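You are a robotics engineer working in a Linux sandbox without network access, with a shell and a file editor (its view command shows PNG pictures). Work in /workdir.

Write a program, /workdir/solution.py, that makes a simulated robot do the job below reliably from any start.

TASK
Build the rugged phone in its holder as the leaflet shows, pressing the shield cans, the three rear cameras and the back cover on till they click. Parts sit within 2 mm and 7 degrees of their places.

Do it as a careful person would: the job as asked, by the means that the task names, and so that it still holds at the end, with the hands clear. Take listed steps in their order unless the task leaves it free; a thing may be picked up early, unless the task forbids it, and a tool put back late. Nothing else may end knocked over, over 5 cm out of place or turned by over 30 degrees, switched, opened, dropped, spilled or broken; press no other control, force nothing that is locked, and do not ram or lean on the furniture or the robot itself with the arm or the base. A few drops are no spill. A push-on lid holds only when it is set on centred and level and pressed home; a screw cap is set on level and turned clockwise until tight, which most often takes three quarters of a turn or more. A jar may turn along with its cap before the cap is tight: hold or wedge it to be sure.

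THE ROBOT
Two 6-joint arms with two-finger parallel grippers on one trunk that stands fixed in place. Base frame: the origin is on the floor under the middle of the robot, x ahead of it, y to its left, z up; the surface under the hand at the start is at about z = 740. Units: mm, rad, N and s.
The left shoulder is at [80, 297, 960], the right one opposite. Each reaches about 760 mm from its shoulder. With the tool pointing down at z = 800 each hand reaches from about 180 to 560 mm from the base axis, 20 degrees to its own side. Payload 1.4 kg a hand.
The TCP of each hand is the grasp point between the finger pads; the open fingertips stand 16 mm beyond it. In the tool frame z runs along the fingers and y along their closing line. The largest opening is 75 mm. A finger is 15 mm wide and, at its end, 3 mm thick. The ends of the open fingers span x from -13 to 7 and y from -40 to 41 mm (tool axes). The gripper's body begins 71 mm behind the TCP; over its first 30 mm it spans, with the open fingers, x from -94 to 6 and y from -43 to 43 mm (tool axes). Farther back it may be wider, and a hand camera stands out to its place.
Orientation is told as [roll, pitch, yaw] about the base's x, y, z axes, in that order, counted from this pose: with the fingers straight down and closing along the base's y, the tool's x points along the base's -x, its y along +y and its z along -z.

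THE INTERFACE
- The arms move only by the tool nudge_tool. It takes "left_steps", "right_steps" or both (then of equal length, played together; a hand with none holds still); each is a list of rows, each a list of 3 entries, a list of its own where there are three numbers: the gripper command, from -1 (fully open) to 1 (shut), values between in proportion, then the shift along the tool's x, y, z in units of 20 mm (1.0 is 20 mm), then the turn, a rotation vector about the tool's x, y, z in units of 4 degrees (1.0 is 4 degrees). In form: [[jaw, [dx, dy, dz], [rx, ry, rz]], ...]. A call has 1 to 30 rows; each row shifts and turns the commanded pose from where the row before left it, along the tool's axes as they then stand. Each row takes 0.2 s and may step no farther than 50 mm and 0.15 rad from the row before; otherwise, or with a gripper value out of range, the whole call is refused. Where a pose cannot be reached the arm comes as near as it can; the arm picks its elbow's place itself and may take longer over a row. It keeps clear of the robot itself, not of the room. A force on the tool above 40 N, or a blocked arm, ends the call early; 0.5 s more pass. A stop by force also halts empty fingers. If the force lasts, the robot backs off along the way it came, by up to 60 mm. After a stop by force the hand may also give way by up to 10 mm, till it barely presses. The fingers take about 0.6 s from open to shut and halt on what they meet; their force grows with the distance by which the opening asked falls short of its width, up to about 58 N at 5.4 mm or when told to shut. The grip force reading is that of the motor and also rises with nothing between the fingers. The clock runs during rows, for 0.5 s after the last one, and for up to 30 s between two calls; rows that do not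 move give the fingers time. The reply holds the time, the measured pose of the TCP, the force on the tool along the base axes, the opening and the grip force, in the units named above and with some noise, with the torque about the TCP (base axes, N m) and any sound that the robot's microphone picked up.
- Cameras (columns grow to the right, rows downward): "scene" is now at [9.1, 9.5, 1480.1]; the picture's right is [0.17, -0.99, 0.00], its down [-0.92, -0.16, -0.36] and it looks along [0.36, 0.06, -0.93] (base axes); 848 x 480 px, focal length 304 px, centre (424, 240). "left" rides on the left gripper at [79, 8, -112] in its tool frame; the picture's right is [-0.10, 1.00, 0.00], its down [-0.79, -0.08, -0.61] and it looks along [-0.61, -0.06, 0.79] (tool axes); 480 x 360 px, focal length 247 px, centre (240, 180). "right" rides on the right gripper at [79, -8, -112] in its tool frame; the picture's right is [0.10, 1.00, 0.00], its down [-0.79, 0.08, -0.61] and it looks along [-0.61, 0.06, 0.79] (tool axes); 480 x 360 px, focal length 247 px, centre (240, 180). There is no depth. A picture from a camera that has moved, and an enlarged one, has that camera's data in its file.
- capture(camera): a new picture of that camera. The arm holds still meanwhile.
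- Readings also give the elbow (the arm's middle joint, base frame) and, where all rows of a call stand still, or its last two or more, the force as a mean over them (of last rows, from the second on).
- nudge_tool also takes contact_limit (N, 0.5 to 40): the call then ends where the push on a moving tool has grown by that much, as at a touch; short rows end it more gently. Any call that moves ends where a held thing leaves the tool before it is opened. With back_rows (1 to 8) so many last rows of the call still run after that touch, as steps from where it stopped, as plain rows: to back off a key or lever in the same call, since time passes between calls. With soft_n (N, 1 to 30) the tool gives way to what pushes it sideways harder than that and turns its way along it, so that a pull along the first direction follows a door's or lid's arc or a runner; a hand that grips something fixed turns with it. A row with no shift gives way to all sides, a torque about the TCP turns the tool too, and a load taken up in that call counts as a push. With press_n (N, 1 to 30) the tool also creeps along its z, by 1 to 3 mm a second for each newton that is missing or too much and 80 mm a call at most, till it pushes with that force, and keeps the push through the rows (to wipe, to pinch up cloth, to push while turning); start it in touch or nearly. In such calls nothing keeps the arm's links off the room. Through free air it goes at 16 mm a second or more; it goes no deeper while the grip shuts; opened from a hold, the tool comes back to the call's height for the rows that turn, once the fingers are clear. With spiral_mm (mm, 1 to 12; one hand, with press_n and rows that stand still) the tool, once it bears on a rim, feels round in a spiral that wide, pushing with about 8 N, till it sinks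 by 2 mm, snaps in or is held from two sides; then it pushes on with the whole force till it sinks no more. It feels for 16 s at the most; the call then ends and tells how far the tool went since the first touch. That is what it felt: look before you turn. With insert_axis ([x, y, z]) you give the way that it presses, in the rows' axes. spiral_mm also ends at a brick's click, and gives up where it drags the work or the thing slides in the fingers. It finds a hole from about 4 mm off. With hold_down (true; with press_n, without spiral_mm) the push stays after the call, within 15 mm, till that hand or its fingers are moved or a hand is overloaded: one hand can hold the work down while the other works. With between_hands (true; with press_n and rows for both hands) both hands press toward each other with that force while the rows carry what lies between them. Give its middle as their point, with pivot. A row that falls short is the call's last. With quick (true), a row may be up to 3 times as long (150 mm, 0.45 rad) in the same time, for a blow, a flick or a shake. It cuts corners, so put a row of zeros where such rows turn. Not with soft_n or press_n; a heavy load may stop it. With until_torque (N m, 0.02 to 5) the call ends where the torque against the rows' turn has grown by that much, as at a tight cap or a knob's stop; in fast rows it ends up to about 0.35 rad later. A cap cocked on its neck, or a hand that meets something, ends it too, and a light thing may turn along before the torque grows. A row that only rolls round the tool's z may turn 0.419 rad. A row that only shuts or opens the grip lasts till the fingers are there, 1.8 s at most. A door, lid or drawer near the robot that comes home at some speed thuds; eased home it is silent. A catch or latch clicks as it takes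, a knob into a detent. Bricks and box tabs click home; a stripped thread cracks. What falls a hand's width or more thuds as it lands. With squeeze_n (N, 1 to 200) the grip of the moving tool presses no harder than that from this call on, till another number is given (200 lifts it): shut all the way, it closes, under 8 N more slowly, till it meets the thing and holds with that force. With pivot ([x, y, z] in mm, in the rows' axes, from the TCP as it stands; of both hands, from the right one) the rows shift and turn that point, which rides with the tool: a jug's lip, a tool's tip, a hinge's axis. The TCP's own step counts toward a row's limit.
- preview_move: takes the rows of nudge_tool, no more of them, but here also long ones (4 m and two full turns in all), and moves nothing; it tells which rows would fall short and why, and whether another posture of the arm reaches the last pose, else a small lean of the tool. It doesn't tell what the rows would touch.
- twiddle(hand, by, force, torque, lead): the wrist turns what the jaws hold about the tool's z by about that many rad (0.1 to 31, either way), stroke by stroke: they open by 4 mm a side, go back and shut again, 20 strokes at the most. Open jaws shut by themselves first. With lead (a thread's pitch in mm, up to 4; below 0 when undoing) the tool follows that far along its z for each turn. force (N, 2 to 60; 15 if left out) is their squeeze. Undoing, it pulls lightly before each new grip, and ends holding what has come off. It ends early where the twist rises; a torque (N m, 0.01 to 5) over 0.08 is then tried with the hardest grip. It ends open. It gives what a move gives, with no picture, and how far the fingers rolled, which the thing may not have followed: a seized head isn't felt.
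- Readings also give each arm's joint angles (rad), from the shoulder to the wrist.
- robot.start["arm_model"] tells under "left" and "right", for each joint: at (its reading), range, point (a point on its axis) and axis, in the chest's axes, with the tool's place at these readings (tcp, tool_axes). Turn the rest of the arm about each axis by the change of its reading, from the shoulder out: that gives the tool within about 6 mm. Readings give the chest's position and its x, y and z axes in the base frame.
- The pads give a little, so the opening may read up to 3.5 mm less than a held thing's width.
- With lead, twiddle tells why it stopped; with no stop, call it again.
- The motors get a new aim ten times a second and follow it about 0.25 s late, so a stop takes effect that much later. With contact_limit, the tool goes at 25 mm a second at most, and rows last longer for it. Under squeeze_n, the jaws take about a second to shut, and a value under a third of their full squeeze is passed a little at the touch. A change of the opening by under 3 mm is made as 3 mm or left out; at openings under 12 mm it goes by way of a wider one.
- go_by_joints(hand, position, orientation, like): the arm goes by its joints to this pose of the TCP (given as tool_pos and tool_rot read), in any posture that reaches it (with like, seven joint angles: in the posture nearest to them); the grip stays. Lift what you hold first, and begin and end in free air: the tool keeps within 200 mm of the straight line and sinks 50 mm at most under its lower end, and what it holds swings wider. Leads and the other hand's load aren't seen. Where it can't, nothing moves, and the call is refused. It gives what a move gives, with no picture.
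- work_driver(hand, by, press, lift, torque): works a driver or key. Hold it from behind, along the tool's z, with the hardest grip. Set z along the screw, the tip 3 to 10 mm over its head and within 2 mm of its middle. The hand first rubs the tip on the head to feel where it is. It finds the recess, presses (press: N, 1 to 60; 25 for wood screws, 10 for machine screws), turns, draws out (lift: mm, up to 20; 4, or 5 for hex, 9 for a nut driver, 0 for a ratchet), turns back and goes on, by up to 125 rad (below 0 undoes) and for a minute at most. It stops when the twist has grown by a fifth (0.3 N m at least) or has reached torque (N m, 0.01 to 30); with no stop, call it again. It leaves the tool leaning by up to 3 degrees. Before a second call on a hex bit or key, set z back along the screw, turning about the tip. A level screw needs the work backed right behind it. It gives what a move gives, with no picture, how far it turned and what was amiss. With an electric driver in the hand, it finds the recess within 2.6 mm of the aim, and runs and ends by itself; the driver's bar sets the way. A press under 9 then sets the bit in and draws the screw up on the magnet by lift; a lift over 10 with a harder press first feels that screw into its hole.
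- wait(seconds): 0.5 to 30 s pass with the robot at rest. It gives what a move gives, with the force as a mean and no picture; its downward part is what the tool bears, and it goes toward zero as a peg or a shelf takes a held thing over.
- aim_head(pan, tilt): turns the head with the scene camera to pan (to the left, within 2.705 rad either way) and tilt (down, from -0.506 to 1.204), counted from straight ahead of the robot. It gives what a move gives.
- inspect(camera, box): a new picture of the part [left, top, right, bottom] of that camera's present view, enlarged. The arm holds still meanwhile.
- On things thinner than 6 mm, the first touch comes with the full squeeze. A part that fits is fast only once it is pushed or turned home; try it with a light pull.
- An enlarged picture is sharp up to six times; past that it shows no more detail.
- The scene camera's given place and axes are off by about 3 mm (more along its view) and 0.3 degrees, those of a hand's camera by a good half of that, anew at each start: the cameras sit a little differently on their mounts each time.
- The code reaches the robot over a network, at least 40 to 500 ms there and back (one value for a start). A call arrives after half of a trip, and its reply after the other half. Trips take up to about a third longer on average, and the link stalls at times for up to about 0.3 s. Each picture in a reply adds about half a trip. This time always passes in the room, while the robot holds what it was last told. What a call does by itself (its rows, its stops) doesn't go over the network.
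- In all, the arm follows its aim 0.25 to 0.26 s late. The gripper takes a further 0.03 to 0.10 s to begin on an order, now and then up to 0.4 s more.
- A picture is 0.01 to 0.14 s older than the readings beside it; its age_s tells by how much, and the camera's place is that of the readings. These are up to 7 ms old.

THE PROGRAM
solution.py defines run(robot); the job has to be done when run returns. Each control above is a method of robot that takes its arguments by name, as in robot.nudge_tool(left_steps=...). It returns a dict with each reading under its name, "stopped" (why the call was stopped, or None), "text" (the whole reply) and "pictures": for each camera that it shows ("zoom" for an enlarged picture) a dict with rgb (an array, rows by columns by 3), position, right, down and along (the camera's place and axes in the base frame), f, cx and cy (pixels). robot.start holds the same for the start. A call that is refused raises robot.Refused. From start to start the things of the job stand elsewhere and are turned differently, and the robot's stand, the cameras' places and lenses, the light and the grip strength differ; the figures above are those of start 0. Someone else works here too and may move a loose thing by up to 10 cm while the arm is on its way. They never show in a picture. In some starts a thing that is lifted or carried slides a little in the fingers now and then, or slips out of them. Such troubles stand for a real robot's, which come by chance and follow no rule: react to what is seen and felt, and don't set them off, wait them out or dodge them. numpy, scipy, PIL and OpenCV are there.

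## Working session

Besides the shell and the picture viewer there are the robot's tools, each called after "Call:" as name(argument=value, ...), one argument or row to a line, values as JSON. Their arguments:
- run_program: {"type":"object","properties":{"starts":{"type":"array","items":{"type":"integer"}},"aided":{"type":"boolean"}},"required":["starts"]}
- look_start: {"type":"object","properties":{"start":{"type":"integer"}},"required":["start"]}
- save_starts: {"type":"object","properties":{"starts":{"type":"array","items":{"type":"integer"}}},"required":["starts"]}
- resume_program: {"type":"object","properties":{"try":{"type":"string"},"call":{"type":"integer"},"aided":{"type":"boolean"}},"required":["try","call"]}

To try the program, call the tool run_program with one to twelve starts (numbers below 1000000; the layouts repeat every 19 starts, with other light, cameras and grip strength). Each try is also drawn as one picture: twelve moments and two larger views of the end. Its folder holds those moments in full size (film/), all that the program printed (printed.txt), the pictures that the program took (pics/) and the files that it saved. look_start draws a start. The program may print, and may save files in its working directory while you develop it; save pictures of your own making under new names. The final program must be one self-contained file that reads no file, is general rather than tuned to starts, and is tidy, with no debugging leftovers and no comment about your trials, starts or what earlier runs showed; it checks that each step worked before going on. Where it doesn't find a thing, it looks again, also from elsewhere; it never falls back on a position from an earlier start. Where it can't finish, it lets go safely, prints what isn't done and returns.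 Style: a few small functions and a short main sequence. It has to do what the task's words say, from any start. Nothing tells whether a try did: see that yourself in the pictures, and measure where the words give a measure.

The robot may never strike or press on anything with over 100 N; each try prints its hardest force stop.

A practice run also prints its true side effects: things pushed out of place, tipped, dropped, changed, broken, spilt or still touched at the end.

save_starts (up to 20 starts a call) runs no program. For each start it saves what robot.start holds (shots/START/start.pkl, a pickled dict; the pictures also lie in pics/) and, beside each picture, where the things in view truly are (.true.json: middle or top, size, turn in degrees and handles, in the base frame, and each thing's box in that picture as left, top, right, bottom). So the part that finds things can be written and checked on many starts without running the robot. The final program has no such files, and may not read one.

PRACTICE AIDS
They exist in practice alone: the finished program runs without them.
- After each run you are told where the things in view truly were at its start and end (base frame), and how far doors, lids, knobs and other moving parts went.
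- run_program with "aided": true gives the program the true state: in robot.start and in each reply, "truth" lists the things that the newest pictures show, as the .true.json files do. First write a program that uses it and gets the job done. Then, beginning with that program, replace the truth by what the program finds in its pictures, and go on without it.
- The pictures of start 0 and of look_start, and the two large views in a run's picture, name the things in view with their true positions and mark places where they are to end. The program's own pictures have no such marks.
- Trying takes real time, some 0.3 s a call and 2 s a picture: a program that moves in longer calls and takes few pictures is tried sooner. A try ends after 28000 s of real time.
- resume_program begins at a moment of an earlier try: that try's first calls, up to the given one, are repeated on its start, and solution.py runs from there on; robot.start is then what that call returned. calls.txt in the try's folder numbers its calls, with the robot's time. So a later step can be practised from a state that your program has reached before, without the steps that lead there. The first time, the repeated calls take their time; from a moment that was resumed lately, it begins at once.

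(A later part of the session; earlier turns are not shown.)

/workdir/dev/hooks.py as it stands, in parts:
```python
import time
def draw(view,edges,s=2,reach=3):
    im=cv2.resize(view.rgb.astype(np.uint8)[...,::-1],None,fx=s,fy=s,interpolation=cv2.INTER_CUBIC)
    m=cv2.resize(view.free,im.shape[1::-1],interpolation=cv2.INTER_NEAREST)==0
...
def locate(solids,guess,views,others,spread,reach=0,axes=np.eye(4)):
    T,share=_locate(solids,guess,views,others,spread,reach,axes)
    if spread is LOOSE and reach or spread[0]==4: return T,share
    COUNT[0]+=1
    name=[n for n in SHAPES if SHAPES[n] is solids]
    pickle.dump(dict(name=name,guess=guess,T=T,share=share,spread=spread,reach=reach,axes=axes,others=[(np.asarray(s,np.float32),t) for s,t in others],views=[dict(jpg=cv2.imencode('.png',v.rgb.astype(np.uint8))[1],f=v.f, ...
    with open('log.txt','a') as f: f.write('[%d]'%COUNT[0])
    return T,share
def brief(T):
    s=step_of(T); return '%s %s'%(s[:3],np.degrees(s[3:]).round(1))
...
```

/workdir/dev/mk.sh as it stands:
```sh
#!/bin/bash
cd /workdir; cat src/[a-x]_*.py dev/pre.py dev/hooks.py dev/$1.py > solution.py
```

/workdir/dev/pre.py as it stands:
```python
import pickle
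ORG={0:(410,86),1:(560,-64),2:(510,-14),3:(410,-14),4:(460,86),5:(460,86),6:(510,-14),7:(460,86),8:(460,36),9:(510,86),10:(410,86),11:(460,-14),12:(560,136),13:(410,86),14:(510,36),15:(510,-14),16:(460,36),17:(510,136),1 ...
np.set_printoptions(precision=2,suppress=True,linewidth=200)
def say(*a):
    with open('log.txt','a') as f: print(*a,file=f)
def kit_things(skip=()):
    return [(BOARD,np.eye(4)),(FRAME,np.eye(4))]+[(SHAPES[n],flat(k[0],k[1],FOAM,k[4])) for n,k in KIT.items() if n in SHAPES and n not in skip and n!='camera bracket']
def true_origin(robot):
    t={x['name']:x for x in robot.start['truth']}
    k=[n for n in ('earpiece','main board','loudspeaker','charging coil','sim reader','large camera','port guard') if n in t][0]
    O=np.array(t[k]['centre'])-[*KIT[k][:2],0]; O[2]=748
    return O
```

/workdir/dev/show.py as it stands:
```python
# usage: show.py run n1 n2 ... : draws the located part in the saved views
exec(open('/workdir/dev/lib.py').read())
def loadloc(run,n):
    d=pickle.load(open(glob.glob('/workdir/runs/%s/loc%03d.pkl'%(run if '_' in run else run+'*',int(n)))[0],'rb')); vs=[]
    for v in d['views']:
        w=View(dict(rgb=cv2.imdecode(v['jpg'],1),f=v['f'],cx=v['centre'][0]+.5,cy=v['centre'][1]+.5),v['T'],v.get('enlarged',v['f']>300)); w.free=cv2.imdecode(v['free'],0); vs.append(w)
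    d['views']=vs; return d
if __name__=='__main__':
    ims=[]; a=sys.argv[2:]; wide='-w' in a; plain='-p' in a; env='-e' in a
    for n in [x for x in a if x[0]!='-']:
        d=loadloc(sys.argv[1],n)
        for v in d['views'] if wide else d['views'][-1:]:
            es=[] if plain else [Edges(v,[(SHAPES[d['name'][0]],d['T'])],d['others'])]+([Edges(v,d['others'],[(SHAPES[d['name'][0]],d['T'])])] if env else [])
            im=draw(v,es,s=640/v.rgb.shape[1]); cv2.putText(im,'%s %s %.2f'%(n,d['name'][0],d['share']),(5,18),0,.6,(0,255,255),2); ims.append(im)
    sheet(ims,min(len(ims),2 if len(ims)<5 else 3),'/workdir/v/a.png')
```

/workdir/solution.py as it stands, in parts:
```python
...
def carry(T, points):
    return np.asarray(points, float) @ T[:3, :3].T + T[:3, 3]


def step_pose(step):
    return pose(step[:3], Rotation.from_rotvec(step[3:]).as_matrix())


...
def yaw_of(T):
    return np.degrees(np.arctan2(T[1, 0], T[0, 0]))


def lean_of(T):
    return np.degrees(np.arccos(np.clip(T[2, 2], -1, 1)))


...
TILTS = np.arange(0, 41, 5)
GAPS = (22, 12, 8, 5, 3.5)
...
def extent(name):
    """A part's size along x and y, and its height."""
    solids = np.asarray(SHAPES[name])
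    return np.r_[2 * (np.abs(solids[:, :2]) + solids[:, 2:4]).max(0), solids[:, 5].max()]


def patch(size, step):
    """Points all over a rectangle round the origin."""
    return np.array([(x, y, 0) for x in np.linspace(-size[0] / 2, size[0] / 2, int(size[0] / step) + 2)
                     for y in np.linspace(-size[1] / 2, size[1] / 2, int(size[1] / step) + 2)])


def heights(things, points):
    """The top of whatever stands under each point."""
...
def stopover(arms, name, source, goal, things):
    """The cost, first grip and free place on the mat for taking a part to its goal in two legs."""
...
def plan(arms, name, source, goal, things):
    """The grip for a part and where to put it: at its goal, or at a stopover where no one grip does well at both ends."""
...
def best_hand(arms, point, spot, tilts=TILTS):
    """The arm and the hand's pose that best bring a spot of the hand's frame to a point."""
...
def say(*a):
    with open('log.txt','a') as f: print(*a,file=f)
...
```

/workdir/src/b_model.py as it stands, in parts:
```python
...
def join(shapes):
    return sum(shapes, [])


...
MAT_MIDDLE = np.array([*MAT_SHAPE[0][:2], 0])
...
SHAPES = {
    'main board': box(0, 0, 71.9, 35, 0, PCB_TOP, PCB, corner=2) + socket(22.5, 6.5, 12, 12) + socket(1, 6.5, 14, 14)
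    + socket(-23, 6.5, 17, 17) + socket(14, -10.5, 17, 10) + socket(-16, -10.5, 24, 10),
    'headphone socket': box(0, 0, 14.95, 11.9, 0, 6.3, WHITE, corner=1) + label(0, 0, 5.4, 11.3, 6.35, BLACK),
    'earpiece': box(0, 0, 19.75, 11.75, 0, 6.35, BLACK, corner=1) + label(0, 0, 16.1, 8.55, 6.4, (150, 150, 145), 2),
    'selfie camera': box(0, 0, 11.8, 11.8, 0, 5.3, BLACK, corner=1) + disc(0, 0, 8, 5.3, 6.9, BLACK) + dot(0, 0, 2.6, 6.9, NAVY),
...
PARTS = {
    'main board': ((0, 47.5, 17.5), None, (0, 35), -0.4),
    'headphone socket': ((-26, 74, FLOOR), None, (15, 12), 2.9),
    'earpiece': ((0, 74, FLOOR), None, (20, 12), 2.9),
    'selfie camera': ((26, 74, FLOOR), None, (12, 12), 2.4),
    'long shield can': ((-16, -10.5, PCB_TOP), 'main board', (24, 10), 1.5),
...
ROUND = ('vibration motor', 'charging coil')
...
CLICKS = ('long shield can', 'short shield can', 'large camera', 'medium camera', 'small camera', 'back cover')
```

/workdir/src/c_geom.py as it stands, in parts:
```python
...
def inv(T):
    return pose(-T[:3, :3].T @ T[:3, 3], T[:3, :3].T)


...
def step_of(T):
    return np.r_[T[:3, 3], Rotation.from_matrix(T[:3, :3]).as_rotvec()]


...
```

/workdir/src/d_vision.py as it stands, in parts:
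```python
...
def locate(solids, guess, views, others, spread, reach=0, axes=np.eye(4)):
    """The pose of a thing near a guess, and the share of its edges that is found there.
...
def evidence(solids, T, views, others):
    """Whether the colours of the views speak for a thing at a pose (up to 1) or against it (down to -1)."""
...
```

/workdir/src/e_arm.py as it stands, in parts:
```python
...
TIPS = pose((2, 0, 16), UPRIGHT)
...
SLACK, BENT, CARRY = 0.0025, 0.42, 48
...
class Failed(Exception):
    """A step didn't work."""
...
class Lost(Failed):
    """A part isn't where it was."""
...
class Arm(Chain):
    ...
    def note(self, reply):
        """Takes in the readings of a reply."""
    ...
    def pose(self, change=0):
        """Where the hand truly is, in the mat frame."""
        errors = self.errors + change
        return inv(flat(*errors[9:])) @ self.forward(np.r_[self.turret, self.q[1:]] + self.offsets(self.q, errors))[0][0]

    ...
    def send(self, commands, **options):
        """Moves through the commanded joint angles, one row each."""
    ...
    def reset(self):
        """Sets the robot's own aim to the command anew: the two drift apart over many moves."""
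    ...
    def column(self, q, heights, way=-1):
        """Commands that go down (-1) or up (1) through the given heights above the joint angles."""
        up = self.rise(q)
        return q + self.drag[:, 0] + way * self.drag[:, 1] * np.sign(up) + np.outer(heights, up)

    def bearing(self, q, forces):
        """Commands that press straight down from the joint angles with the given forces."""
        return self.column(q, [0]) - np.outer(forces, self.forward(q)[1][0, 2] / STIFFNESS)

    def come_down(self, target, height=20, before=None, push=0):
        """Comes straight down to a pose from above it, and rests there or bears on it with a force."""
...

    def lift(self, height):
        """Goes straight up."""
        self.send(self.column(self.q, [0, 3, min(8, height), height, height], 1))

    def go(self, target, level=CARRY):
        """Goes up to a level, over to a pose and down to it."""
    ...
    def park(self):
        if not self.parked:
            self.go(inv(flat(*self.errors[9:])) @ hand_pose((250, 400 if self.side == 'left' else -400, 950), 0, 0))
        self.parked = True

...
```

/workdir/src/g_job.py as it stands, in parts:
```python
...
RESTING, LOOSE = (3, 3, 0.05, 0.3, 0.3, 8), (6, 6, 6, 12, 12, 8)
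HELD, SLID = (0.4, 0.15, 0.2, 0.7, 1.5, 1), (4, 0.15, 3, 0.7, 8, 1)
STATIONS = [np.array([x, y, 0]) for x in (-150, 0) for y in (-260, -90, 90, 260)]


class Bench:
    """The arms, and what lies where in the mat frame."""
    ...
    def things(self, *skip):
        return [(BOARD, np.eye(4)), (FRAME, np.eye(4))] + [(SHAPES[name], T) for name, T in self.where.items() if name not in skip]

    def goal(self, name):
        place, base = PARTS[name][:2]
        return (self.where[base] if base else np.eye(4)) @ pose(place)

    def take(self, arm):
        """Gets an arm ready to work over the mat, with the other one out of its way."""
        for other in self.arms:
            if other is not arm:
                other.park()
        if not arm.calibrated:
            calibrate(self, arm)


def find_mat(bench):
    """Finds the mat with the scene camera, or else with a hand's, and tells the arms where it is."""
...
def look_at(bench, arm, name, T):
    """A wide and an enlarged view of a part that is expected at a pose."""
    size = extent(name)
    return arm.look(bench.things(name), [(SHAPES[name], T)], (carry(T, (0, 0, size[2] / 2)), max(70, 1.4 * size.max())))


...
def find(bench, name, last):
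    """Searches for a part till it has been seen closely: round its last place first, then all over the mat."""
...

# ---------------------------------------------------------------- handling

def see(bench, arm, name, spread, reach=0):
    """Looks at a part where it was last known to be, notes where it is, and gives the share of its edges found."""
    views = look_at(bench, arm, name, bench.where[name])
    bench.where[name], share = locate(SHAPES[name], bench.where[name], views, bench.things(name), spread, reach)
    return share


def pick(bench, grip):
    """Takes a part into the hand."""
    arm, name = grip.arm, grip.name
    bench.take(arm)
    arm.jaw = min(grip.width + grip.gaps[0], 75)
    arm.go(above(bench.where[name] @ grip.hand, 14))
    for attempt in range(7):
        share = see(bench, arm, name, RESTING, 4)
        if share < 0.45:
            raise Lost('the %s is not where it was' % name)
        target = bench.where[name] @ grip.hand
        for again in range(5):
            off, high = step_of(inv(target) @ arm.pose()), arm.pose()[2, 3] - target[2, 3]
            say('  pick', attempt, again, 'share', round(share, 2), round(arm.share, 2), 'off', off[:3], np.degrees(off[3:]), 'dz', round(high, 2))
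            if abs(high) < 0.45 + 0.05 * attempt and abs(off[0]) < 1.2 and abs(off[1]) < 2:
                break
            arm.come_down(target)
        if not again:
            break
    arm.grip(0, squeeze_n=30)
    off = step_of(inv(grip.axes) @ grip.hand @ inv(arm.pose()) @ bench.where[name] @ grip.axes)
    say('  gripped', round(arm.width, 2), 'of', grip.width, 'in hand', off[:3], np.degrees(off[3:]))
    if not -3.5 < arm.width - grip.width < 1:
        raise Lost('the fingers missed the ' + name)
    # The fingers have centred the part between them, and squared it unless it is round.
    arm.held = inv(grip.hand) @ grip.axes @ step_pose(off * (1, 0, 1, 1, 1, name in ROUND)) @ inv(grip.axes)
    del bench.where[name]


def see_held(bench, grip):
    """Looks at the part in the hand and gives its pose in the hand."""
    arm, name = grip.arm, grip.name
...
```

View /workdir/v/b.png

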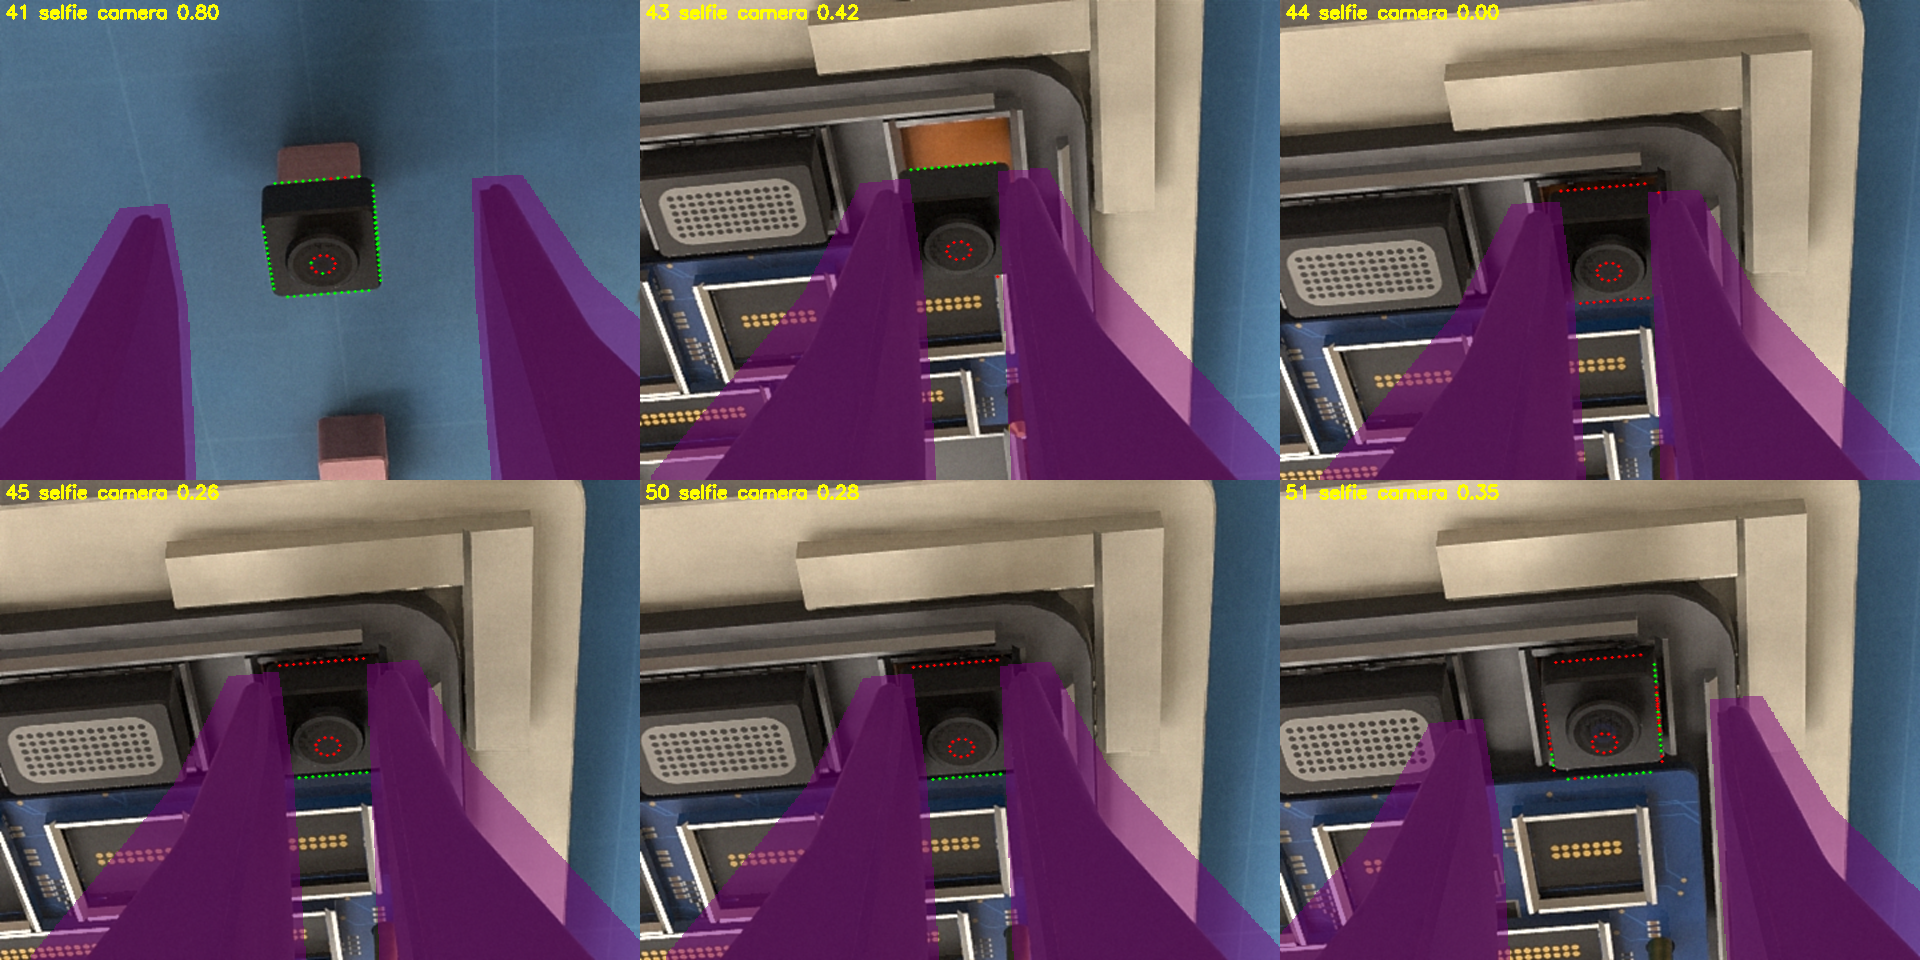

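View /workdir/v/a.png

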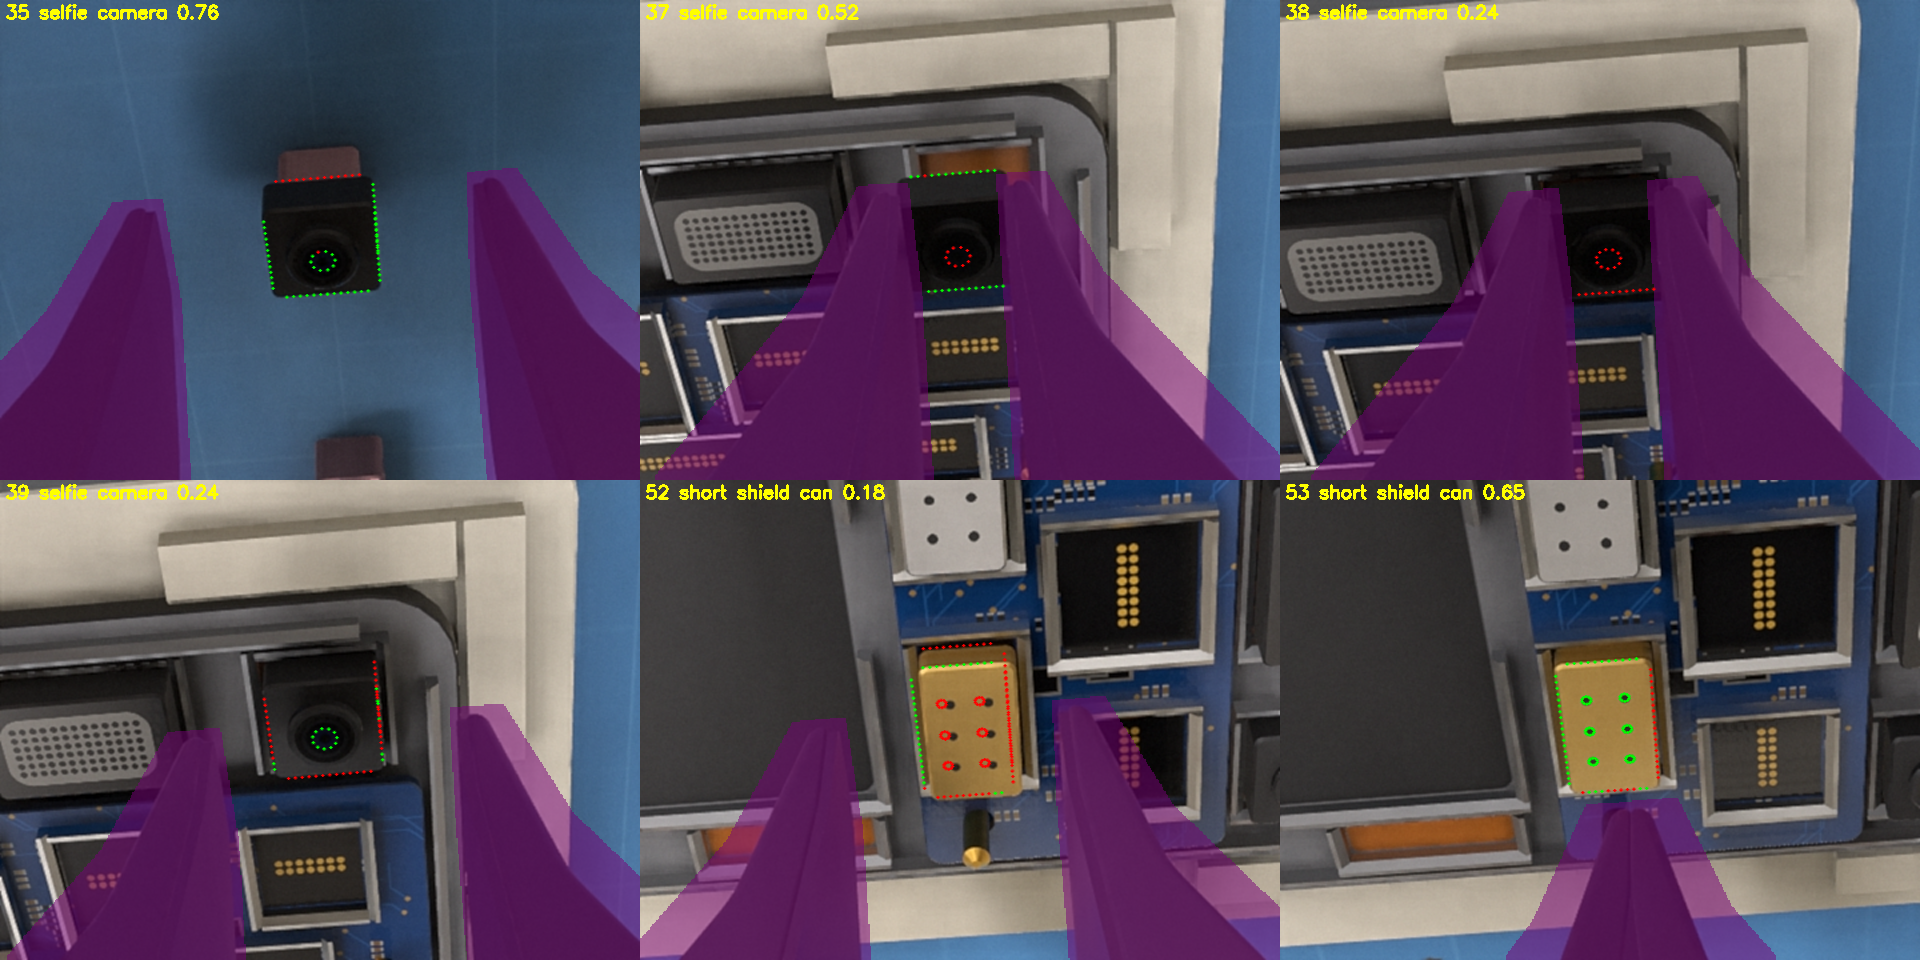

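```bash
cd /workdir && grep -E "tips|mount" runs/029_start14/log.txt runs/031_start14/log.txt runs/032_start14/log.txt; cat > dev/t28.py <<'EOF'
exec(open('/workdir/dev/show.py').read().split("if __name__")[0])
import re
for run in sys.argv[1:]:
    for l in open('/workdir/runs/%s/log.txt'%run):
        m=re.match(r'.*\[(\d+)\]  (left|pressed)',l)
        if not m: continue
        d=loadloc(run,m.group(1)); n=d['name'][0]; S=SHAPES[n]
        out='%s %-18s %-7s old %.2f'%(m.group(1),n,m.group(2),d['share'])
        for spread,reach in (((1,1,0.5,2,2,3),3),((1.5,1.5,1,4,4,4),3)):
            T,sh=locate(S,d['guess'],d['views'],d['others'],spread,reach)
            s=step_of(inv(d['T'])@T)
            out+=' | %.2f %s %s'%(sh,s[:3].round(1),np.degrees(s[3:]).round(0))
        out+=' ev %.2f'%evidence(S,T,d['views'][1:],d['others'])
        print(out)
EOF
python3 dev/t28.py 029_start14 029_start3
```

```text
runs/029_start14/log.txt:tips left 2.149 [ 6.76 -3.45 -1.38]
runs/029_start14/log.txt:tips left 0.055 [-2.61  1.14  0.73]
runs/029_start14/log.txt:mount left [-100.   80.   36.] [ 0.88 -1.69 -2.24] 0.77
runs/029_start14/log.txt:tips right 0.019 [-1.93 -1.8   0.24]
runs/029_start14/log.txt:mount right [ -80. -180.   36.] [-1.61 -1.51 -1.47] 0.84
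runs/031_start14/log.txt:tips right 0.012 [-1.9  -1.56  0.1 ]
runs/031_start14/log.txt:mount right [-100. -140.   36.] [-1.37 -1.56 -1.33] 0.82
runs/031_start14/log.txt:tips left 0.058 [-2.1  -0.98  1.73]
runs/031_start14/log.txt:mount left [-100.  120.   36.] [-1.18 -0.52 -2.59] 0.84
runs/032_start14/log.txt:tips left 0.092 [-3.44  1.96  1.7 ]
runs/032_start14/log.txt:mount left [-100.  120.   36.] [ 1.61 -1.8  -3.56] 0.84
20 camera bracket     left    old 0.72 | 0.72 [ 0.3 -0.   0.4] [-0. -0.  0.] | 0.73 [ 0.4 -0.   0.5] [-0. -0.  0.] ev 0.50
26 main board         left    old 0.78 | 0.78 [ 0.1 -0.  -0.2] [-0. -0. -0.] | 0.78 [ 0.2 -0.  -0.2] [-0. -0. -0.] ev 0.21
32 headphone socket   left    old 0.89 | 0.89 [0.  0.1 0.2] [ 0.  0. -0.] | 0.87 [0.  0.5 0.7] [ 0.  0. -0.] ev 0.66
39 earpiece           left    old 0.56 | 0.50 [-0.9  0.   0. ] [ 0.  1. -1.] | 0.50 [-0.9  0.1  0.1] [ 0.  1. -1.] ev 0.74
51 selfie camera      left    old 0.35 | 0.37 [ 1.   2.5 -0.5] [ 0. -0. -0.] | 0.37 [ 1.   2.3 -0.8] [ 0. -0. -0.] ev 0.72
57 long shield can    left    old 0.84 | 0.84 [-0.1  0.   0.2] [-0.  0. -0.] | 0.82 [-0.3  0.   0.5] [ 0.  0. -0.] ev 0.72
58 long shield can    pressed old 0.95 | 0.94 [-0.1  0.   0.1] [-0. -0. -0.] | 0.93 [-0.2  0.   0.3] [ 0.  0. -0.] ev 0.77
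64 short shield can   left    old 0.80 | 0.79 [ 0. -0. -0.] [ 0. -0. -0.] | 0.80 [ 0.1 -0.  -0.1] [ 0. -0.  0.] ev 0.42
65 short shield can   pressed old 0.74 | 0.74 [-0.1  0.   0.1] [-0. -0. -0.] | 0.74 [-0.1  0.   0.1] [ 0. -0.  0.] ev 0.44
71 large camera       left    old 0.81 | 0.82 [-0.1 -0.   0.1] [-0.  0. -0.] | 0.81 [-0.2  0.   0.2] [ 0.  0. -0.] ev 0.42
72 large camera       pressed old 0.85 | 0.87 [-0.1  0.   0.2] [-0.  0. -0.] | 0.88 [-0.2  0.   0.3] [-0.  0. -0.] ev 0.43
79 medium camera      left    old 0.80 | 0.80 [0. 0. 0.] [ 0. -0. -0.] | 0.80 [0.  0.1 0. ] [ 0. -0. -0.] ev 0.27
85 small camera       left    old 0.71 | 0.68 [0.  0.1 0.1] [-0. -0.  0.] | 0.66 [0.1 0.9 0.6] [ 2. -0.  0.] ev 0.10
86 small camera       pressed old 0.74 | 0.74 [0. 0. 0.] [ 0. -0.  0.] | 0.74 [ 0.  0. -0.] [ 0. -0.  0.] ev 0.37
93 camera bracket     left    old 0.63 | 0.62 [ 0.1  0.  -0.1] [ 0. -0. -0.] | 0.62 [ 0.2  0.  -0.2] [ 0. -0.  0.] ev 0.84
100 loudspeaker        left    old 0.73 | 0.74 [-0.   0.1 -0.1] [0. 0. 0.] | 0.73 [-0.   0.2 -0.2] [0. 0. 0.] ev 0.71
106 vibration motor    left    old 0.86 | 0.87 [-0.2 -0.   0.2] [0. 0. 0.] | 0.89 [-0.5 -0.1  0.5] [-0.  0.  0.] ev 0.66
112 sim reader         left    old 0.72 | 0.73 [-0.2 -0.   0.2] [0. 0. 0.] | 0.77 [-0.7 -0.   0.6] [0. 0. 0.] ev 0.68
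119 charge port board  left    old 0.57 | 0.44 [-0.  -1.1 -0.1] [-0.  0.  0.] | 0.52 [-0.  -2.6 -0.1] [-10.   0.   1.] ev 0.13
125 port guard         left    old 0.99 | 0.99 [-0.2 -0.   0.2] [0. 0. 0.] | 0.99 [-0.3 -0.   0.3] [0. 0. 0.] ev 0.77
132 far antenna strip  left    old 0.99 | 1.00 [ 0.  0. -0.] [ 0. -0.  1.] | 0.84 [ 0.1  0.1 -0.1] [0. 8. 1.] ev 0.31
139 far antenna strip  left    old 0.67 | 0.69 [-0.  0. -0.] [-0.  0.  0.] | 0.71 [-0.   0.1 -0.1] [-0.  0. -0.] ev 0.50
145 battery            left    old 0.86 | 0.88 [-0.3  0.8 -0.7] [ 0. -0. -0.] | 0.89 [-0.3  0.9 -0.7] [ 0. -0. -0.] ev 0.69
151 charging coil      left    old 0.83 | 0.83 [0. 0. 0.] [-0.  0.  0.] | 0.83 [0. 0. 0.] [-0.  0.  0.] ev 0.24
157 back cover         left    old 0.90 | 0.90 [ 0.   0.3 -0. ] [ 0. -0. -0.] | 0.90 [-0.   0.3 -0. ] [ 0. -0. -0.] ev 0.71
158 back cover         pressed old 0.47 | 0.97 [ 2.9 -0.2  0.6] [-0.  3.  1.] | 0.97 [ 2.9 -0.2  0.7] [-0.  3.  1.] ev 0.65
20 main board         left    old 0.75 | 0.76 [ 0.2 -0.  -0.2] [-0. -0.  0.] | 0.76 [ 0.2 -0.  -0.3] [-0. -0.  0.] ev 0.18
27 headphone socket   left    old 0.85 | 0.85 [0.  0.1 0.2] [ 0.  0. -0.] | 0.86 [-0.   0.5  0.7] [ 0.  0. -0.] ev 0.54
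33 earpiece           left    old 0.58 | 0.47 [-0.8 -1.6  0.3] [-0.  0.  0.] | 0.47 [-0.8 -1.5  0.5] [-0.  0.  0.] ev 0.52
39 selfie camera      left    old 0.24 | 0.36 [ 1.  -1.6  0.3] [ 0. -0.  0.] | 0.36 [ 1.  -1.5  0.4] [0. 0. 0.] ev 0.67
45 long shield can    left    old 0.69 | 0.69 [-0. -0.  0.] [-0.  0. -0.] | 0.69 [-0. -0.  0.] [-0. -0. -0.] ev 0.83
46 long shield can    pressed old 0.80 | 0.79 [-0.  0.  0.] [ 0. -0.  0.] | 0.79 [-0.1  0.1  0.1] [ 1. -0.  0.] ev 0.83
52 short shield can   left    old 0.18 | 0.66 [0.3 0.8 0.1] [-0. -2. -1.] | 0.67 [0.4 0.8 0. ] [-0. -2. -0.] ev 0.53
53 short shield can   pressed old 0.65 | 0.66 [-0.   0.   0.1] [0. 0. 0.] | 0.65 [-0.1  0.   0.1] [ 0. -0.  0.] ev 0.52
59 large camera       left    old 0.82 | 0.83 [-0.1 -0.   0.1] [-0. -0. -0.] | 0.83 [-0.1  0.   0.2] [ 0. -0. -0.] ev 0.46
60 large camera       pressed old 0.85 | 0.85 [-0.  0.  0.] [-0. -0.  0.] | 0.85 [-0.   0.   0.1] [ 0.  0. -0.] ev 0.46
66 medium camera      left    old 0.83 | 0.84 [0.  0.1 0.2] [-0.  0. -0.] | 0.84 [0.  0.3 0.4] [-0. -0. -0.] ev 0.16
67 medium camera      pressed old 0.88 | 0.89 [-0.  0.  0.] [ 0. -0. -0.] | 0.89 [-0.1  0.   0.1] [0. 0. 0.] ev 0.49
73 small camera       left    old 0.79 | 0.81 [-0.   0.1  0.2] [-0.  0. -0.] | 0.82 [0.  0.3 0.5] [-0. -0.  0.] ev 0.19
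74 small camera       pressed old 0.87 | 0.87 [-0.  0.  0.] [-0. -0.  0.] | 0.86 [-0.   0.   0.1] [ 0. -0.  0.] ev 0.45
```

```bash
cd /workdir && python3 - <<'EOF'
s=open('src/g_job.py').read()
head=s[:s.index('# ---------------------------------------------------------------- handling')]
head=head.replace('''HELD, SLID = (0.4, 0.15, 0.2, 0.7, 1.5, 1), (4, 0.15, 3, 0.7, 8, 1)
''','''HELD, SLID = (0.4, 0.15, 0.2, 0.7, 1.5, 1), (4, 0.15, 3, 0.7, 8, 1)
LEFT, SHIFTED = (0.5, 0.5, 0.2, 2, 2, 3), (1.5, 1.5, 1, 4, 4, 4)
''').replace('''    def take(self, arm):''','''    def in_place(self, name):
        off = inv(self.goal(name)) @ self.where[name]
        return np.hypot(*off[:2, 3]) < 1.9 and off[2, 3] < 1.9 and lean_of(off) < 6 and abs(yaw_of(off)) < 6

    def take(self, arm):''')
body='''# ---------------------------------------------------------------- handling

def follow(name, guess, views, others, spreads, axes=np.eye(4)):
    """The pose of a part that has likely stayed at a guess, the share of its edges found, and whether it has shifted after all."""
    (stayed, share), (shifted, better) = (locate(SHAPES[name], guess, views, others, spread, reach, axes)
                                          for spread, reach in zip(spreads, (0, 8)))
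    say('    follow', round(share, 2), brief(inv(guess @ axes) @ stayed @ axes), '|', round(better, 2), brief(inv(guess @ axes) @ shifted @ axes), 'SHIFTED' * bool(better > max(share + 0.12, 0.45)))
    return (shifted, better, True) if better > max(share + 0.12, 0.45) else (stayed, share, False)


def see(bench, arm, name, *spreads):
    """Looks at a part where it was last known to be, and notes where it is."""
    views, others = look_at(bench, arm, name, bench.where[name]), bench.things(name)
    T, share, _ = follow(name, bench.where[name], views, others, spreads)
    if share < 0.45 and (share < 0.2 or evidence(SHAPES[name], T, views[1:], others) < 0.4):
        raise Lost('the %s is not where it was' % name)
    bench.where[name] = T


def see_held(bench, grip):
    """Looks at the part in the hand and gives its pose in the hand."""
    arm, name = grip.arm, grip.name
    if arm.width < grip.width - 3.5:
        raise Lost('the %s has slipped out' % name)
    views = look_at(bench, arm, name, arm.pose() @ arm.held)
    T, _, slid = follow(name, arm.pose() @ arm.held, views, bench.things(name), (HELD, SLID), grip.axes)
    if slid:
        arm.held = inv(arm.pose()) @ T
    return inv(arm.pose()) @ T


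def pick(bench, grip):
    """Takes a part into the hand."""
    arm, name = grip.arm, grip.name
    bench.take(arm)
    arm.jaw = min(grip.width + grip.gaps[0], 75)
    arm.go(above(bench.where[name] @ grip.hand, 14))
    for attempt in range(7):
        see(bench, arm, name, RESTING, RESTING)
        target = bench.where[name] @ grip.hand
        for again in range(5):
            off, high = step_of(inv(target) @ arm.pose()), arm.pose()[2, 3] - target[2, 3]
            say('  pick', attempt, again, 'share', round(arm.share, 2), 'off', off[:3], np.degrees(off[3:]), 'dz', round(high, 2))
            if abs(high) < 0.45 + 0.05 * attempt and abs(off[0]) < 1.2 and abs(off[1]) < 2:
                break
            arm.come_down(target)
        if not again:
            break
    arm.grip(0, squeeze_n=30)
    off = step_of(inv(grip.axes) @ grip.hand @ inv(arm.pose()) @ bench.where[name] @ grip.axes)
    say('  gripped', round(arm.width, 2), 'of', grip.width, 'in hand', off[:3], np.degrees(off[3:]))
    # The fingers have centred the part between them, and squared it unless it is round.
    arm.held = inv(grip.hand) @ grip.axes @ step_pose(off * (1, 0, 1, 1, 1, name in ROUND)) @ inv(grip.axes)
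    if not -3.5 < arm.width - grip.width < 1:
        raise Lost('the fingers missed the ' + name)


def put(bench, grip, goal):
    """Carries the held part to a goal, sets it down there and lets go."""
    arm, name = grip.arm, grip.name
    rim = max(heights(bench.things(name), carry(goal, patch(extent(name)[:2] + 6, 1.5))).max() - goal[2, 3], 0)
    arm.go(above(goal @ inv(arm.held), rim + 6), CARRY + max(PARTS[name][3] - 3, 0))
    seen, arm.snapped = see_held(bench, grip), False
    for attempt in range(8):
        arm.come_down(above(goal @ inv(seen), 0.5), 18 + rim, push=4)
        seen = see_held(bench, grip)
        off = inv(goal) @ arm.pose() @ seen
        say('  down', attempt, 'rim', round(rim, 1), 'seen', brief(off), 'F', arm.force, 'snapped', arm.snapped, 'width', arm.width)
        if arm.snapped or off[2, 3] < 1.8 and (np.abs(off[:2, 3]).max() < 1.4 or goal[2, 3] < 1):
            break
    bench.where[name], arm.held = arm.pose() @ seen, None
    arm.send(arm.bearing(arm.q, [1, 0]))
    arm.grip(min(grip.width + grip.gaps[1], 75))
    arm.lift(14)
    see(bench, arm, name, LEFT, SHIFTED)
    say('  left', brief(inv(goal) @ bench.where[name]))


def let_go(bench, name):
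    """After a mishap: sets down what a hand still holds right where it is, opens that hand and lifts it."""
    for arm in bench.arms:
        if arm.held is not None:
            T = bench.where[name] = arm.pose() @ arm.held
            arm.held = None
            say('  let go at', T[:3, 3], arm.width, arm.reply['text'][-300:])
            with suppress(Failed):
                if arm.width > 2.5:
                    ground = heights(bench.things(name), carry(T, patch(extent(name)[:2] - 4, 2))).max()
                    arm.come_down(above(arm.pose(), min(ground - T[2, 3], 0)), 3, push=2)
            arm.grip(min(arm.width + GAPS[1], 75))
            arm.lift(14)


def move(bench, name, goal):
    """Takes a part to a goal, in as many legs as it needs. After a mishap it finds the part again instead."""
    try:
        for _ in range(3):
            grip, place = plan(bench.arms, name, bench.where[name], goal, bench.things(name))
            say(name, grip.arm.side, grip.yaw, grip.tilt, 'cost', round(grip.cost, 2), grip.gaps, '' if place is goal else ('via', place[:3, 3], yaw_of(place)), 'clock', grip.arm.reply['clock'])
            pick(bench, grip)
            put(bench, grip, place)
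            if place is goal:
                break
    except Failed as why:
        say('FAILED', name, why, [(arm.side, arm.width, arm.held is not None) for arm in bench.arms])
        let_go(bench, name)
        find(bench, name, bench.where[name])


def press(bench, name):
    """Presses on a part with the shut fingers, harder and harder, till it clicks."""
    arm, hand = best_hand(bench.arms, carry(bench.where[name], (0, 0, extent(name)[2])), (-5, 0, 0), TILTS[1:])
    bench.take(arm)
    arm.jaw = 0
    arm.go(above(hand, 10))
    look_at(bench, arm, name, bench.where[name])
    for _ in range(3):
        arm.come_down(hand, push=3)
        if np.linalg.norm((arm.pose() - hand)[:2, 3]) < 2:
            break
    arm.click()


# ---------------------------------------------------------------- the job

def uncover(bench, name):
    """Lays aside on the mat whatever leans on a part."""
    for other in 3 * list(bench.where):
        T = bench.where[other]
        if other != name and lean_of(T) > 3 and (heights([(SHAPES[name], bench.where[name])], carry(T, patch(extent(other)[:2] + 4, 3))) > 0).any():
            say('clearing', other)
            move(bench, other, stopover(bench.arms, other, T, bench.goal(other), bench.things(other))[2])


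def fit_part(bench, name):
    """Puts one part in its place in the phone, and clicks it in if it is of that kind."""
    uncover(bench, name)
    for arm in bench.arms:
        arm.snapped = False
    for _ in range(6):
        move(bench, name, bench.goal(name))
        if bench.in_place(name) and name not in CLICKS:
            return
        if bench.in_place(name) and not any(arm.snapped for arm in bench.arms):
            with suppress(Failed):
                press(bench, name)
        if name in CLICKS and any(arm.snapped for arm in bench.arms):
            bench.where[name] = bench.goal(name)
            return
        say('AGAIN', name, brief(inv(bench.goal(name)) @ bench.where[name]))
    raise Failed('the %s does not go in' % name)


def run(robot):
    bench, todo = Bench(robot), list(PARTS)
    try:
        find_mat(bench)
        bracket = bench.where.pop('camera bracket')
        find(bench, 'back cover', pose(2 * MAT_MIDDLE))
        find(bench, 'camera bracket', bracket)
        while todo:
            fit_part(bench, todo[0])
            say('DONE', todo[0], round(time.time() - T0))
            todo.pop(0)
    except (Failed, robot.Refused) as why:
        print('Stopped because %s. Not fitted: %s.' % (why, ', '.join(todo)))
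        say('GAVE UP', why)
        let_go(bench, todo[0])
    for arm in bench.arms:
        with suppress(Failed):
            arm.park()
'''
open('src/g_job.py','w').write(head+body)
s=open('src/e_arm.py').read()
s=s.replace('''    def lift(self, height):''','''    def click(self):
        """Presses straight down from where the fingers bear, harder and harder till a click is heard, and rises again."""
        above, down = self.column(self.q, [5], 1)[0], -(self.reading @ inv(TIPS))[2, :3]
        for force in (8, 12, 16, 20, 25, 30, 30):
            if not self.snapped:
                self.note(self.robot.nudge_tool(**{self.side + '_steps': [[1, [0, 0, 0], [0, 0, 0]]] * 15}, press_n=force, insert_axis=list(down)))
                say('  press', self.side, force, self.pose()[:3, 3], 'F', self.force, self.snapped, self.reply['stopped'])
        self.command = above
        self.reset()
        say('  risen', self.pose()[:3, 3], self.force)

    def lift(self, height):''')
open('src/e_arm.py','w').write(s)
s=open('src/b_model.py').read()
s=s.replace("(12, 12), 2.4),","(12, 12), 3.0),")
open('src/b_model.py','w').write(s)
s=open('dev/hooks.py').read()
s=s.replace("import time\n","import time\nT0=time.time()\n").replace("if spread is LOOSE and reach or spread[0]==4: return T,share","if reach and spread is not RESTING and spread[0]!=10 or spread is RESTING and reach: return T,share")
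open('dev/hooks.py','w').write(s)
open('dev/none.py','w').write('')
EOF
dev/mk.sh none; python3 -m pyflakes solution.py 2>/dev/null | head; python3 -c "exec(open('solution.py').read())"; df -h /workdir | tail -1; du -sh runs
```

```text
/dev/vda        252G  3.6G   78G   5% /
1.7G	runs
```

```bash
cd /workdir && cat >> dev/hooks.py <<'EOF'
_run=run
def run(robot):
    cap=robot.capture
    def capture(**k):
        r=cap(**k)
        if 'truth' in r:
            with open('truth.pkl','ab') as f: pickle.dump((COUNT[0],r['clock'] if 'clock' in r else None,r['truth']),f)
        return r
    try: robot.capture=capture
    except Exception as e: say('no hook',e)
    _run(robot)
EOF
dev/mk.sh none
```

```text
(no output)
```

Call:
run_program(
  starts=[20,22,31,38],
  aided=true,
)

```text
start 20: the program ran to its end; ended at 541 s after 313 calls; force stops 0; side effects: none; picture: runs/034_start20/film.png
truly, at the start (base frame, mm): earpiece middle [603.0, 161.0, 759.0], turned 0.0 degrees; selfie camera middle [603.0, 211.0, 759.0], turned -90.0 degrees; headphone socket middle [603.0, 258.0, 759.0], turned -90.0 degrees; loudspeaker middle [603.0, -319.0, 759.0], turned -90.0 degrees; vibration motor middle [603.0, -379.0, 759.0], turned -90.0 degrees; sim reader middle [538.0, -319.0, 759.0], turned 0.0 degrees; antenna strip middle [548.0, -379.0, 759.0], turned -90.0 degrees; antenna strip middle [503.0, -379.0, 759.0], turned -90.0 degrees; main board middle [563.0, 96.0, 758.0], turned -90.0 degrees; camera bracket middle [406.0, 291.0, 749.0], turned 93.0 degrees; charge port board middle [433.0, -319.0, 758.0], turned -90.0 degrees; port guard middle [433.0, -379.0, 759.0], turned -90.0 degrees; flat battery middle [573.0, -232.0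, 760.0], turned -90.0 degrees; charging coil middle [438.0, -234.0, 758.0], turned -90.0 degrees; long shield can middle [533.0, 161.0, 758.0], turned -90.0 degrees; short shield can middle [533.0, 211.0, 758.0], turned 0.0 degrees
truly, at the end (base frame, mm): earpiece middle [560.0, 13.0, 768.0], turned -90.0 degrees; selfie camera middle [603.0, 211.0, 759.0], turned -90.0 degrees; headphone socket middle [534.0, 10.0, 767.0], turned -87.0 degrees; loudspeaker middle [603.0, -319.0, 759.0], turned -90.0 degrees; vibration motor middle [603.0, -379.0, 759.0], turned -90.0 degrees; sim reader middle [538.0, -319.0, 759.0], turned 0.0 degrees; antenna strip middle [548.0, -379.0, 759.0], turned -90.0 degrees; antenna strip middle [503.0, -379.0, 759.0], turned -90.0 degrees; main board middle [560.0, -17.0, 768.0], turned -91.0 degrees; camera bracket middle [406.0, 291.0, 749.0], turned 93.0 degrees; charge port board middle [433.0, -319.0, 758.0], turned -90.0 degrees; port guard middle [433.0, -379.0, 759.0], turned -90.0 degrees; flat battery middle [573.0, -232.0, 760.0], turned -90.0 degrees; charging coil middle [438.0, -234.0, 758.0], turned -90.0 degrees; long shield can middle [533.0, 161.0, 758.0], turned -90.0 degrees; short shield can middle [533.0, 211.0, 758.0], turned 0.0 degrees
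Stopped because the earpiece is not to be found. Not fitted: earpiece, selfie camera, long shield can, short shield can, large camera, medium camera, small camera, camera bracket, loudspeaker, vibration motor, sim reader, charge port board, port guard, far antenna strip, near antenna strip, battery, charging coil, back cover.

start 22: the program ran to its end; ended at 442 s after 270 calls; force stops 0; side effects: none; picture: runs/034_start22/film.png
truly, at the start (base frame, mm): earpiece middle [453.0, 211.0, 759.0], turned 0.0 degrees; selfie camera middle [453.0, 261.0, 759.0], turned -90.0 degrees; headphone socket middle [453.0, 308.0, 759.0], turned -90.0 degrees; loudspeaker middle [453.0, -269.0, 759.0], turned -90.0 degrees; vibration motor middle [453.0, -329.0, 759.0], turned -90.0 degrees; sim reader middle [388.0, -269.0, 759.0], turned 0.0 degrees; antenna strip middle [398.0, -329.0, 759.0], turned -90.0 degrees; antenna strip middle [353.0, -329.0, 759.0], turned -90.0 degrees; main board middle [413.0, 146.0, 758.0], turned -90.0 degrees; camera bracket middle [239.0, 233.0, 751.0], turned 78.0 degrees; charge port board middle [283.0, -269.0, 758.0], turned -90.0 degrees; port guard middle [283.0, -329.0, 759.0], turned -90.0 degrees; flat battery middle [423.0, -182.0, 760.0], turned -90.0 degrees; charging coil middle [288.0, -184.0, 758.0], turned -90.0 degrees; long shield can middle [383.0, 211.0, 758.0], turned -90.0 degrees; short shield can middle [383.0, 261.0, 758.0], turned 0.0 degrees
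truly, at the end (base frame, mm): earpiece middle [409.0, 60.0, 767.0], turned -90.0 degrees; selfie camera middle [435.0, 60.0, 767.0], turned -90.0 degrees; headphone socket middle [383.0, 60.0, 767.0], turned -90.0 degrees; loudspeaker middle [453.0, -269.0, 759.0], turned -90.0 degrees; vibration motor middle [453.0, -329.0, 759.0], turned -90.0 degrees; sim reader middle [388.0, -269.0, 759.0], turned 0.0 degrees; antenna strip middle [398.0, -329.0, 759.0], turned -90.0 degrees; antenna strip middle [353.0, -329.0, 759.0], turned -90.0 degrees; main board middle [410.0, 34.0, 768.0], turned -90.0 degrees; camera bracket middle [239.0, 233.0, 751.0], turned 78.0 degrees; charge port board middle [283.0, -269.0, 758.0], turned -90.0 degrees; port guard middle [283.0, -329.0, 759.0], turned -90.0 degrees; flat battery middle [423.0, -182.0, 760.0], turned -90.0 degrees; charging coil middle [288.0, -184.0, 758.0], turned -90.0 degrees; long shield can middle [383.0, 211.0, 758.0], turned -90.0 degrees; short shield can middle [383.0, 261.0, 758.0], turned 0.0 degrees
Stopped because the selfie camera is not to be found. Not fitted: selfie camera, long shield can, short shield can, large camera, medium camera, small camera, camera bracket, loudspeaker, vibration motor, sim reader, charge port board, port guard, far antenna strip, near antenna strip, battery, charging coil, back cover.

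start 31: the program ran to its end; ended at 1609 s after 821 calls; force stops 0; side effects: none; picture: runs/034_start31/film.png
truly, at the start (base frame, mm): earpiece middle [603.0, 361.0, 759.0], turned 0.0 degrees; selfie camera middle [603.0, 411.0, 759.0], turned -90.0 degrees; headphone socket middle [603.0, 458.0, 759.0], turned -90.0 degrees; loudspeaker middle [603.0, -119.0, 759.0], turned -90.0 degrees; vibration motor middle [603.0, -179.0, 759.0], turned -90.0 degrees; sim reader middle [538.0, -119.0, 759.0], turned 0.0 degrees; antenna strip middle [548.0, -179.0, 759.0], turned -90.0 degrees; antenna strip middle [503.0, -179.0, 759.0], turned -90.0 degrees; main board middle [563.0, 296.0, 758.0], turned -90.0 degrees; camera bracket middle [541.0, 451.0, 751.0], turned 120.0 degrees; charge port board middle [433.0, -119.0, 758.0], turned -90.0 degrees; port guard middle [433.0, -179.0, 759.0], turned -90.0 degrees; flat battery middle [573.0, -32.0, 760.0], turned -90.0 degrees; charging coil middle [438.0, -34.0, 758.0], turned -90.0 degrees; long shield can middle [533.0, 361.0, 758.0], turned -90.0 degrees; short shield can middle [533.0, 411.0, 758.0], turned 0.0 degrees
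truly, at the end (base frame, mm): earpiece middle [561.0, 210.0, 767.0], turned -90.0 degrees; selfie camera middle [587.0, 210.0, 767.0], turned -90.0 degrees; headphone socket middle [534.0, 210.0, 767.0], turned -88.0 degrees; loudspeaker middle [540.0, 79.0, 767.0], turned -90.0 degrees; vibration motor middle [566.0, 80.0, 767.0], turned -89.0 degrees; sim reader middle [586.0, 80.0, 766.0], turned -90.0 degrees; antenna strip middle [593.0, 150.0, 767.0], turned -90.0 degrees; antenna strip middle [528.0, 102.0, 767.0], turned -90.0 degrees; main board middle [560.0, 184.0, 768.0], turned -89.0 degrees; camera bracket middle [546.0, 177.0, 777.0], turned -89.0 degrees; charge port board middle [561.0, 62.0, 768.0], turned -90.0 degrees; port guard middle [561.0, 62.0, 770.0], turned -90.0 degrees; flat battery middle [573.0, -32.0, 760.0], turned -90.0 degrees; charging coil middle [438.0, -34.0, 758.0], turned -90.0 degrees; long shield can middle [544.0, 173.0, 770.0], turned -90.0 degrees; short shield can middle [574.0, 173.0, 770.0], turned -90.0 degrees
Stopped because the battery does not go in. Not fitted: battery, charging coil, back cover.

start 38: the program ran to its end; ended at 1430 s after 863 calls; force stops 0; side effects: none; picture: runs/034_start38/film.png
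truly, at the start (base frame, mm): earpiece middle [453.0, 311.0, 759.0], turned 0.0 degrees; selfie camera middle [453.0, 361.0, 759.0], turned -90.0 degrees; headphone socket middle [453.0, 408.0, 759.0], turned -90.0 degrees; loudspeaker middle [453.0, -169.0, 759.0], turned -90.0 degrees; vibration motor middle [453.0, -229.0, 759.0], turned -90.0 degrees; sim reader middle [388.0, -169.0, 759.0], turned 0.0 degrees; antenna strip middle [398.0, -229.0, 759.0], turned -90.0 degrees; antenna strip middle [353.0, -229.0, 759.0], turned -90.0 degrees; main board middle [413.0, 246.0, 758.0], turned -90.0 degrees; camera bracket middle [216.0, 283.0, 751.0], turned -20.0 degrees; charge port board middle [283.0, -169.0, 758.0], turned -90.0 degrees; port guard middle [283.0, -229.0, 759.0], turned -90.0 degrees; flat battery middle [423.0, -82.0, 760.0], turned -90.0 degrees; charging coil middle [288.0, -84.0, 758.0], turned -90.0 degrees; long shield can middle [383.0, 311.0, 758.0], turned -90.0 degrees; short shield can middle [383.0, 361.0, 758.0], turned 0.0 degrees
truly, at the end (base frame, mm): earpiece middle [411.0, 160.0, 767.0], turned -91.0 degrees; selfie camera middle [436.0, 160.0, 767.0], turned -89.0 degrees; headphone socket middle [384.0, 160.0, 767.0], turned -90.0 degrees; loudspeaker middle [389.0, 29.0, 767.0], turned -90.0 degrees; vibration motor middle [416.0, 29.0, 767.0], turned -97.0 degrees; sim reader middle [437.0, 29.0, 766.0], turned -90.0 degrees; antenna strip middle [378.0, 47.0, 768.0], turned -88.0 degrees; main board middle [410.0, 133.0, 768.0], turned -89.0 degrees; camera bracket middle [216.0, 283.0, 751.0], turned -20.0 degrees; charge port board middle [411.0, 12.0, 768.0], turned -90.0 degrees; port guard middle [410.0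, 11.0, 770.0], turned -90.0 degrees; flat battery middle [423.0, -83.0, 760.0], turned -90.0 degrees; charging coil middle [288.0, -84.0, 758.0], turned -90.0 degrees; long shield can middle [394.0, 122.0, 770.0], turned -90.0 degrees; large camera middle [387.0, 139.0, 772.0], turned -89.0 degrees; medium camera middle [411.0, 139.0, 772.0], turned -89.0 degrees
Stopped because the near antenna strip is not to be found. Not fitted: near antenna strip, battery, charging coil, back cover.
```

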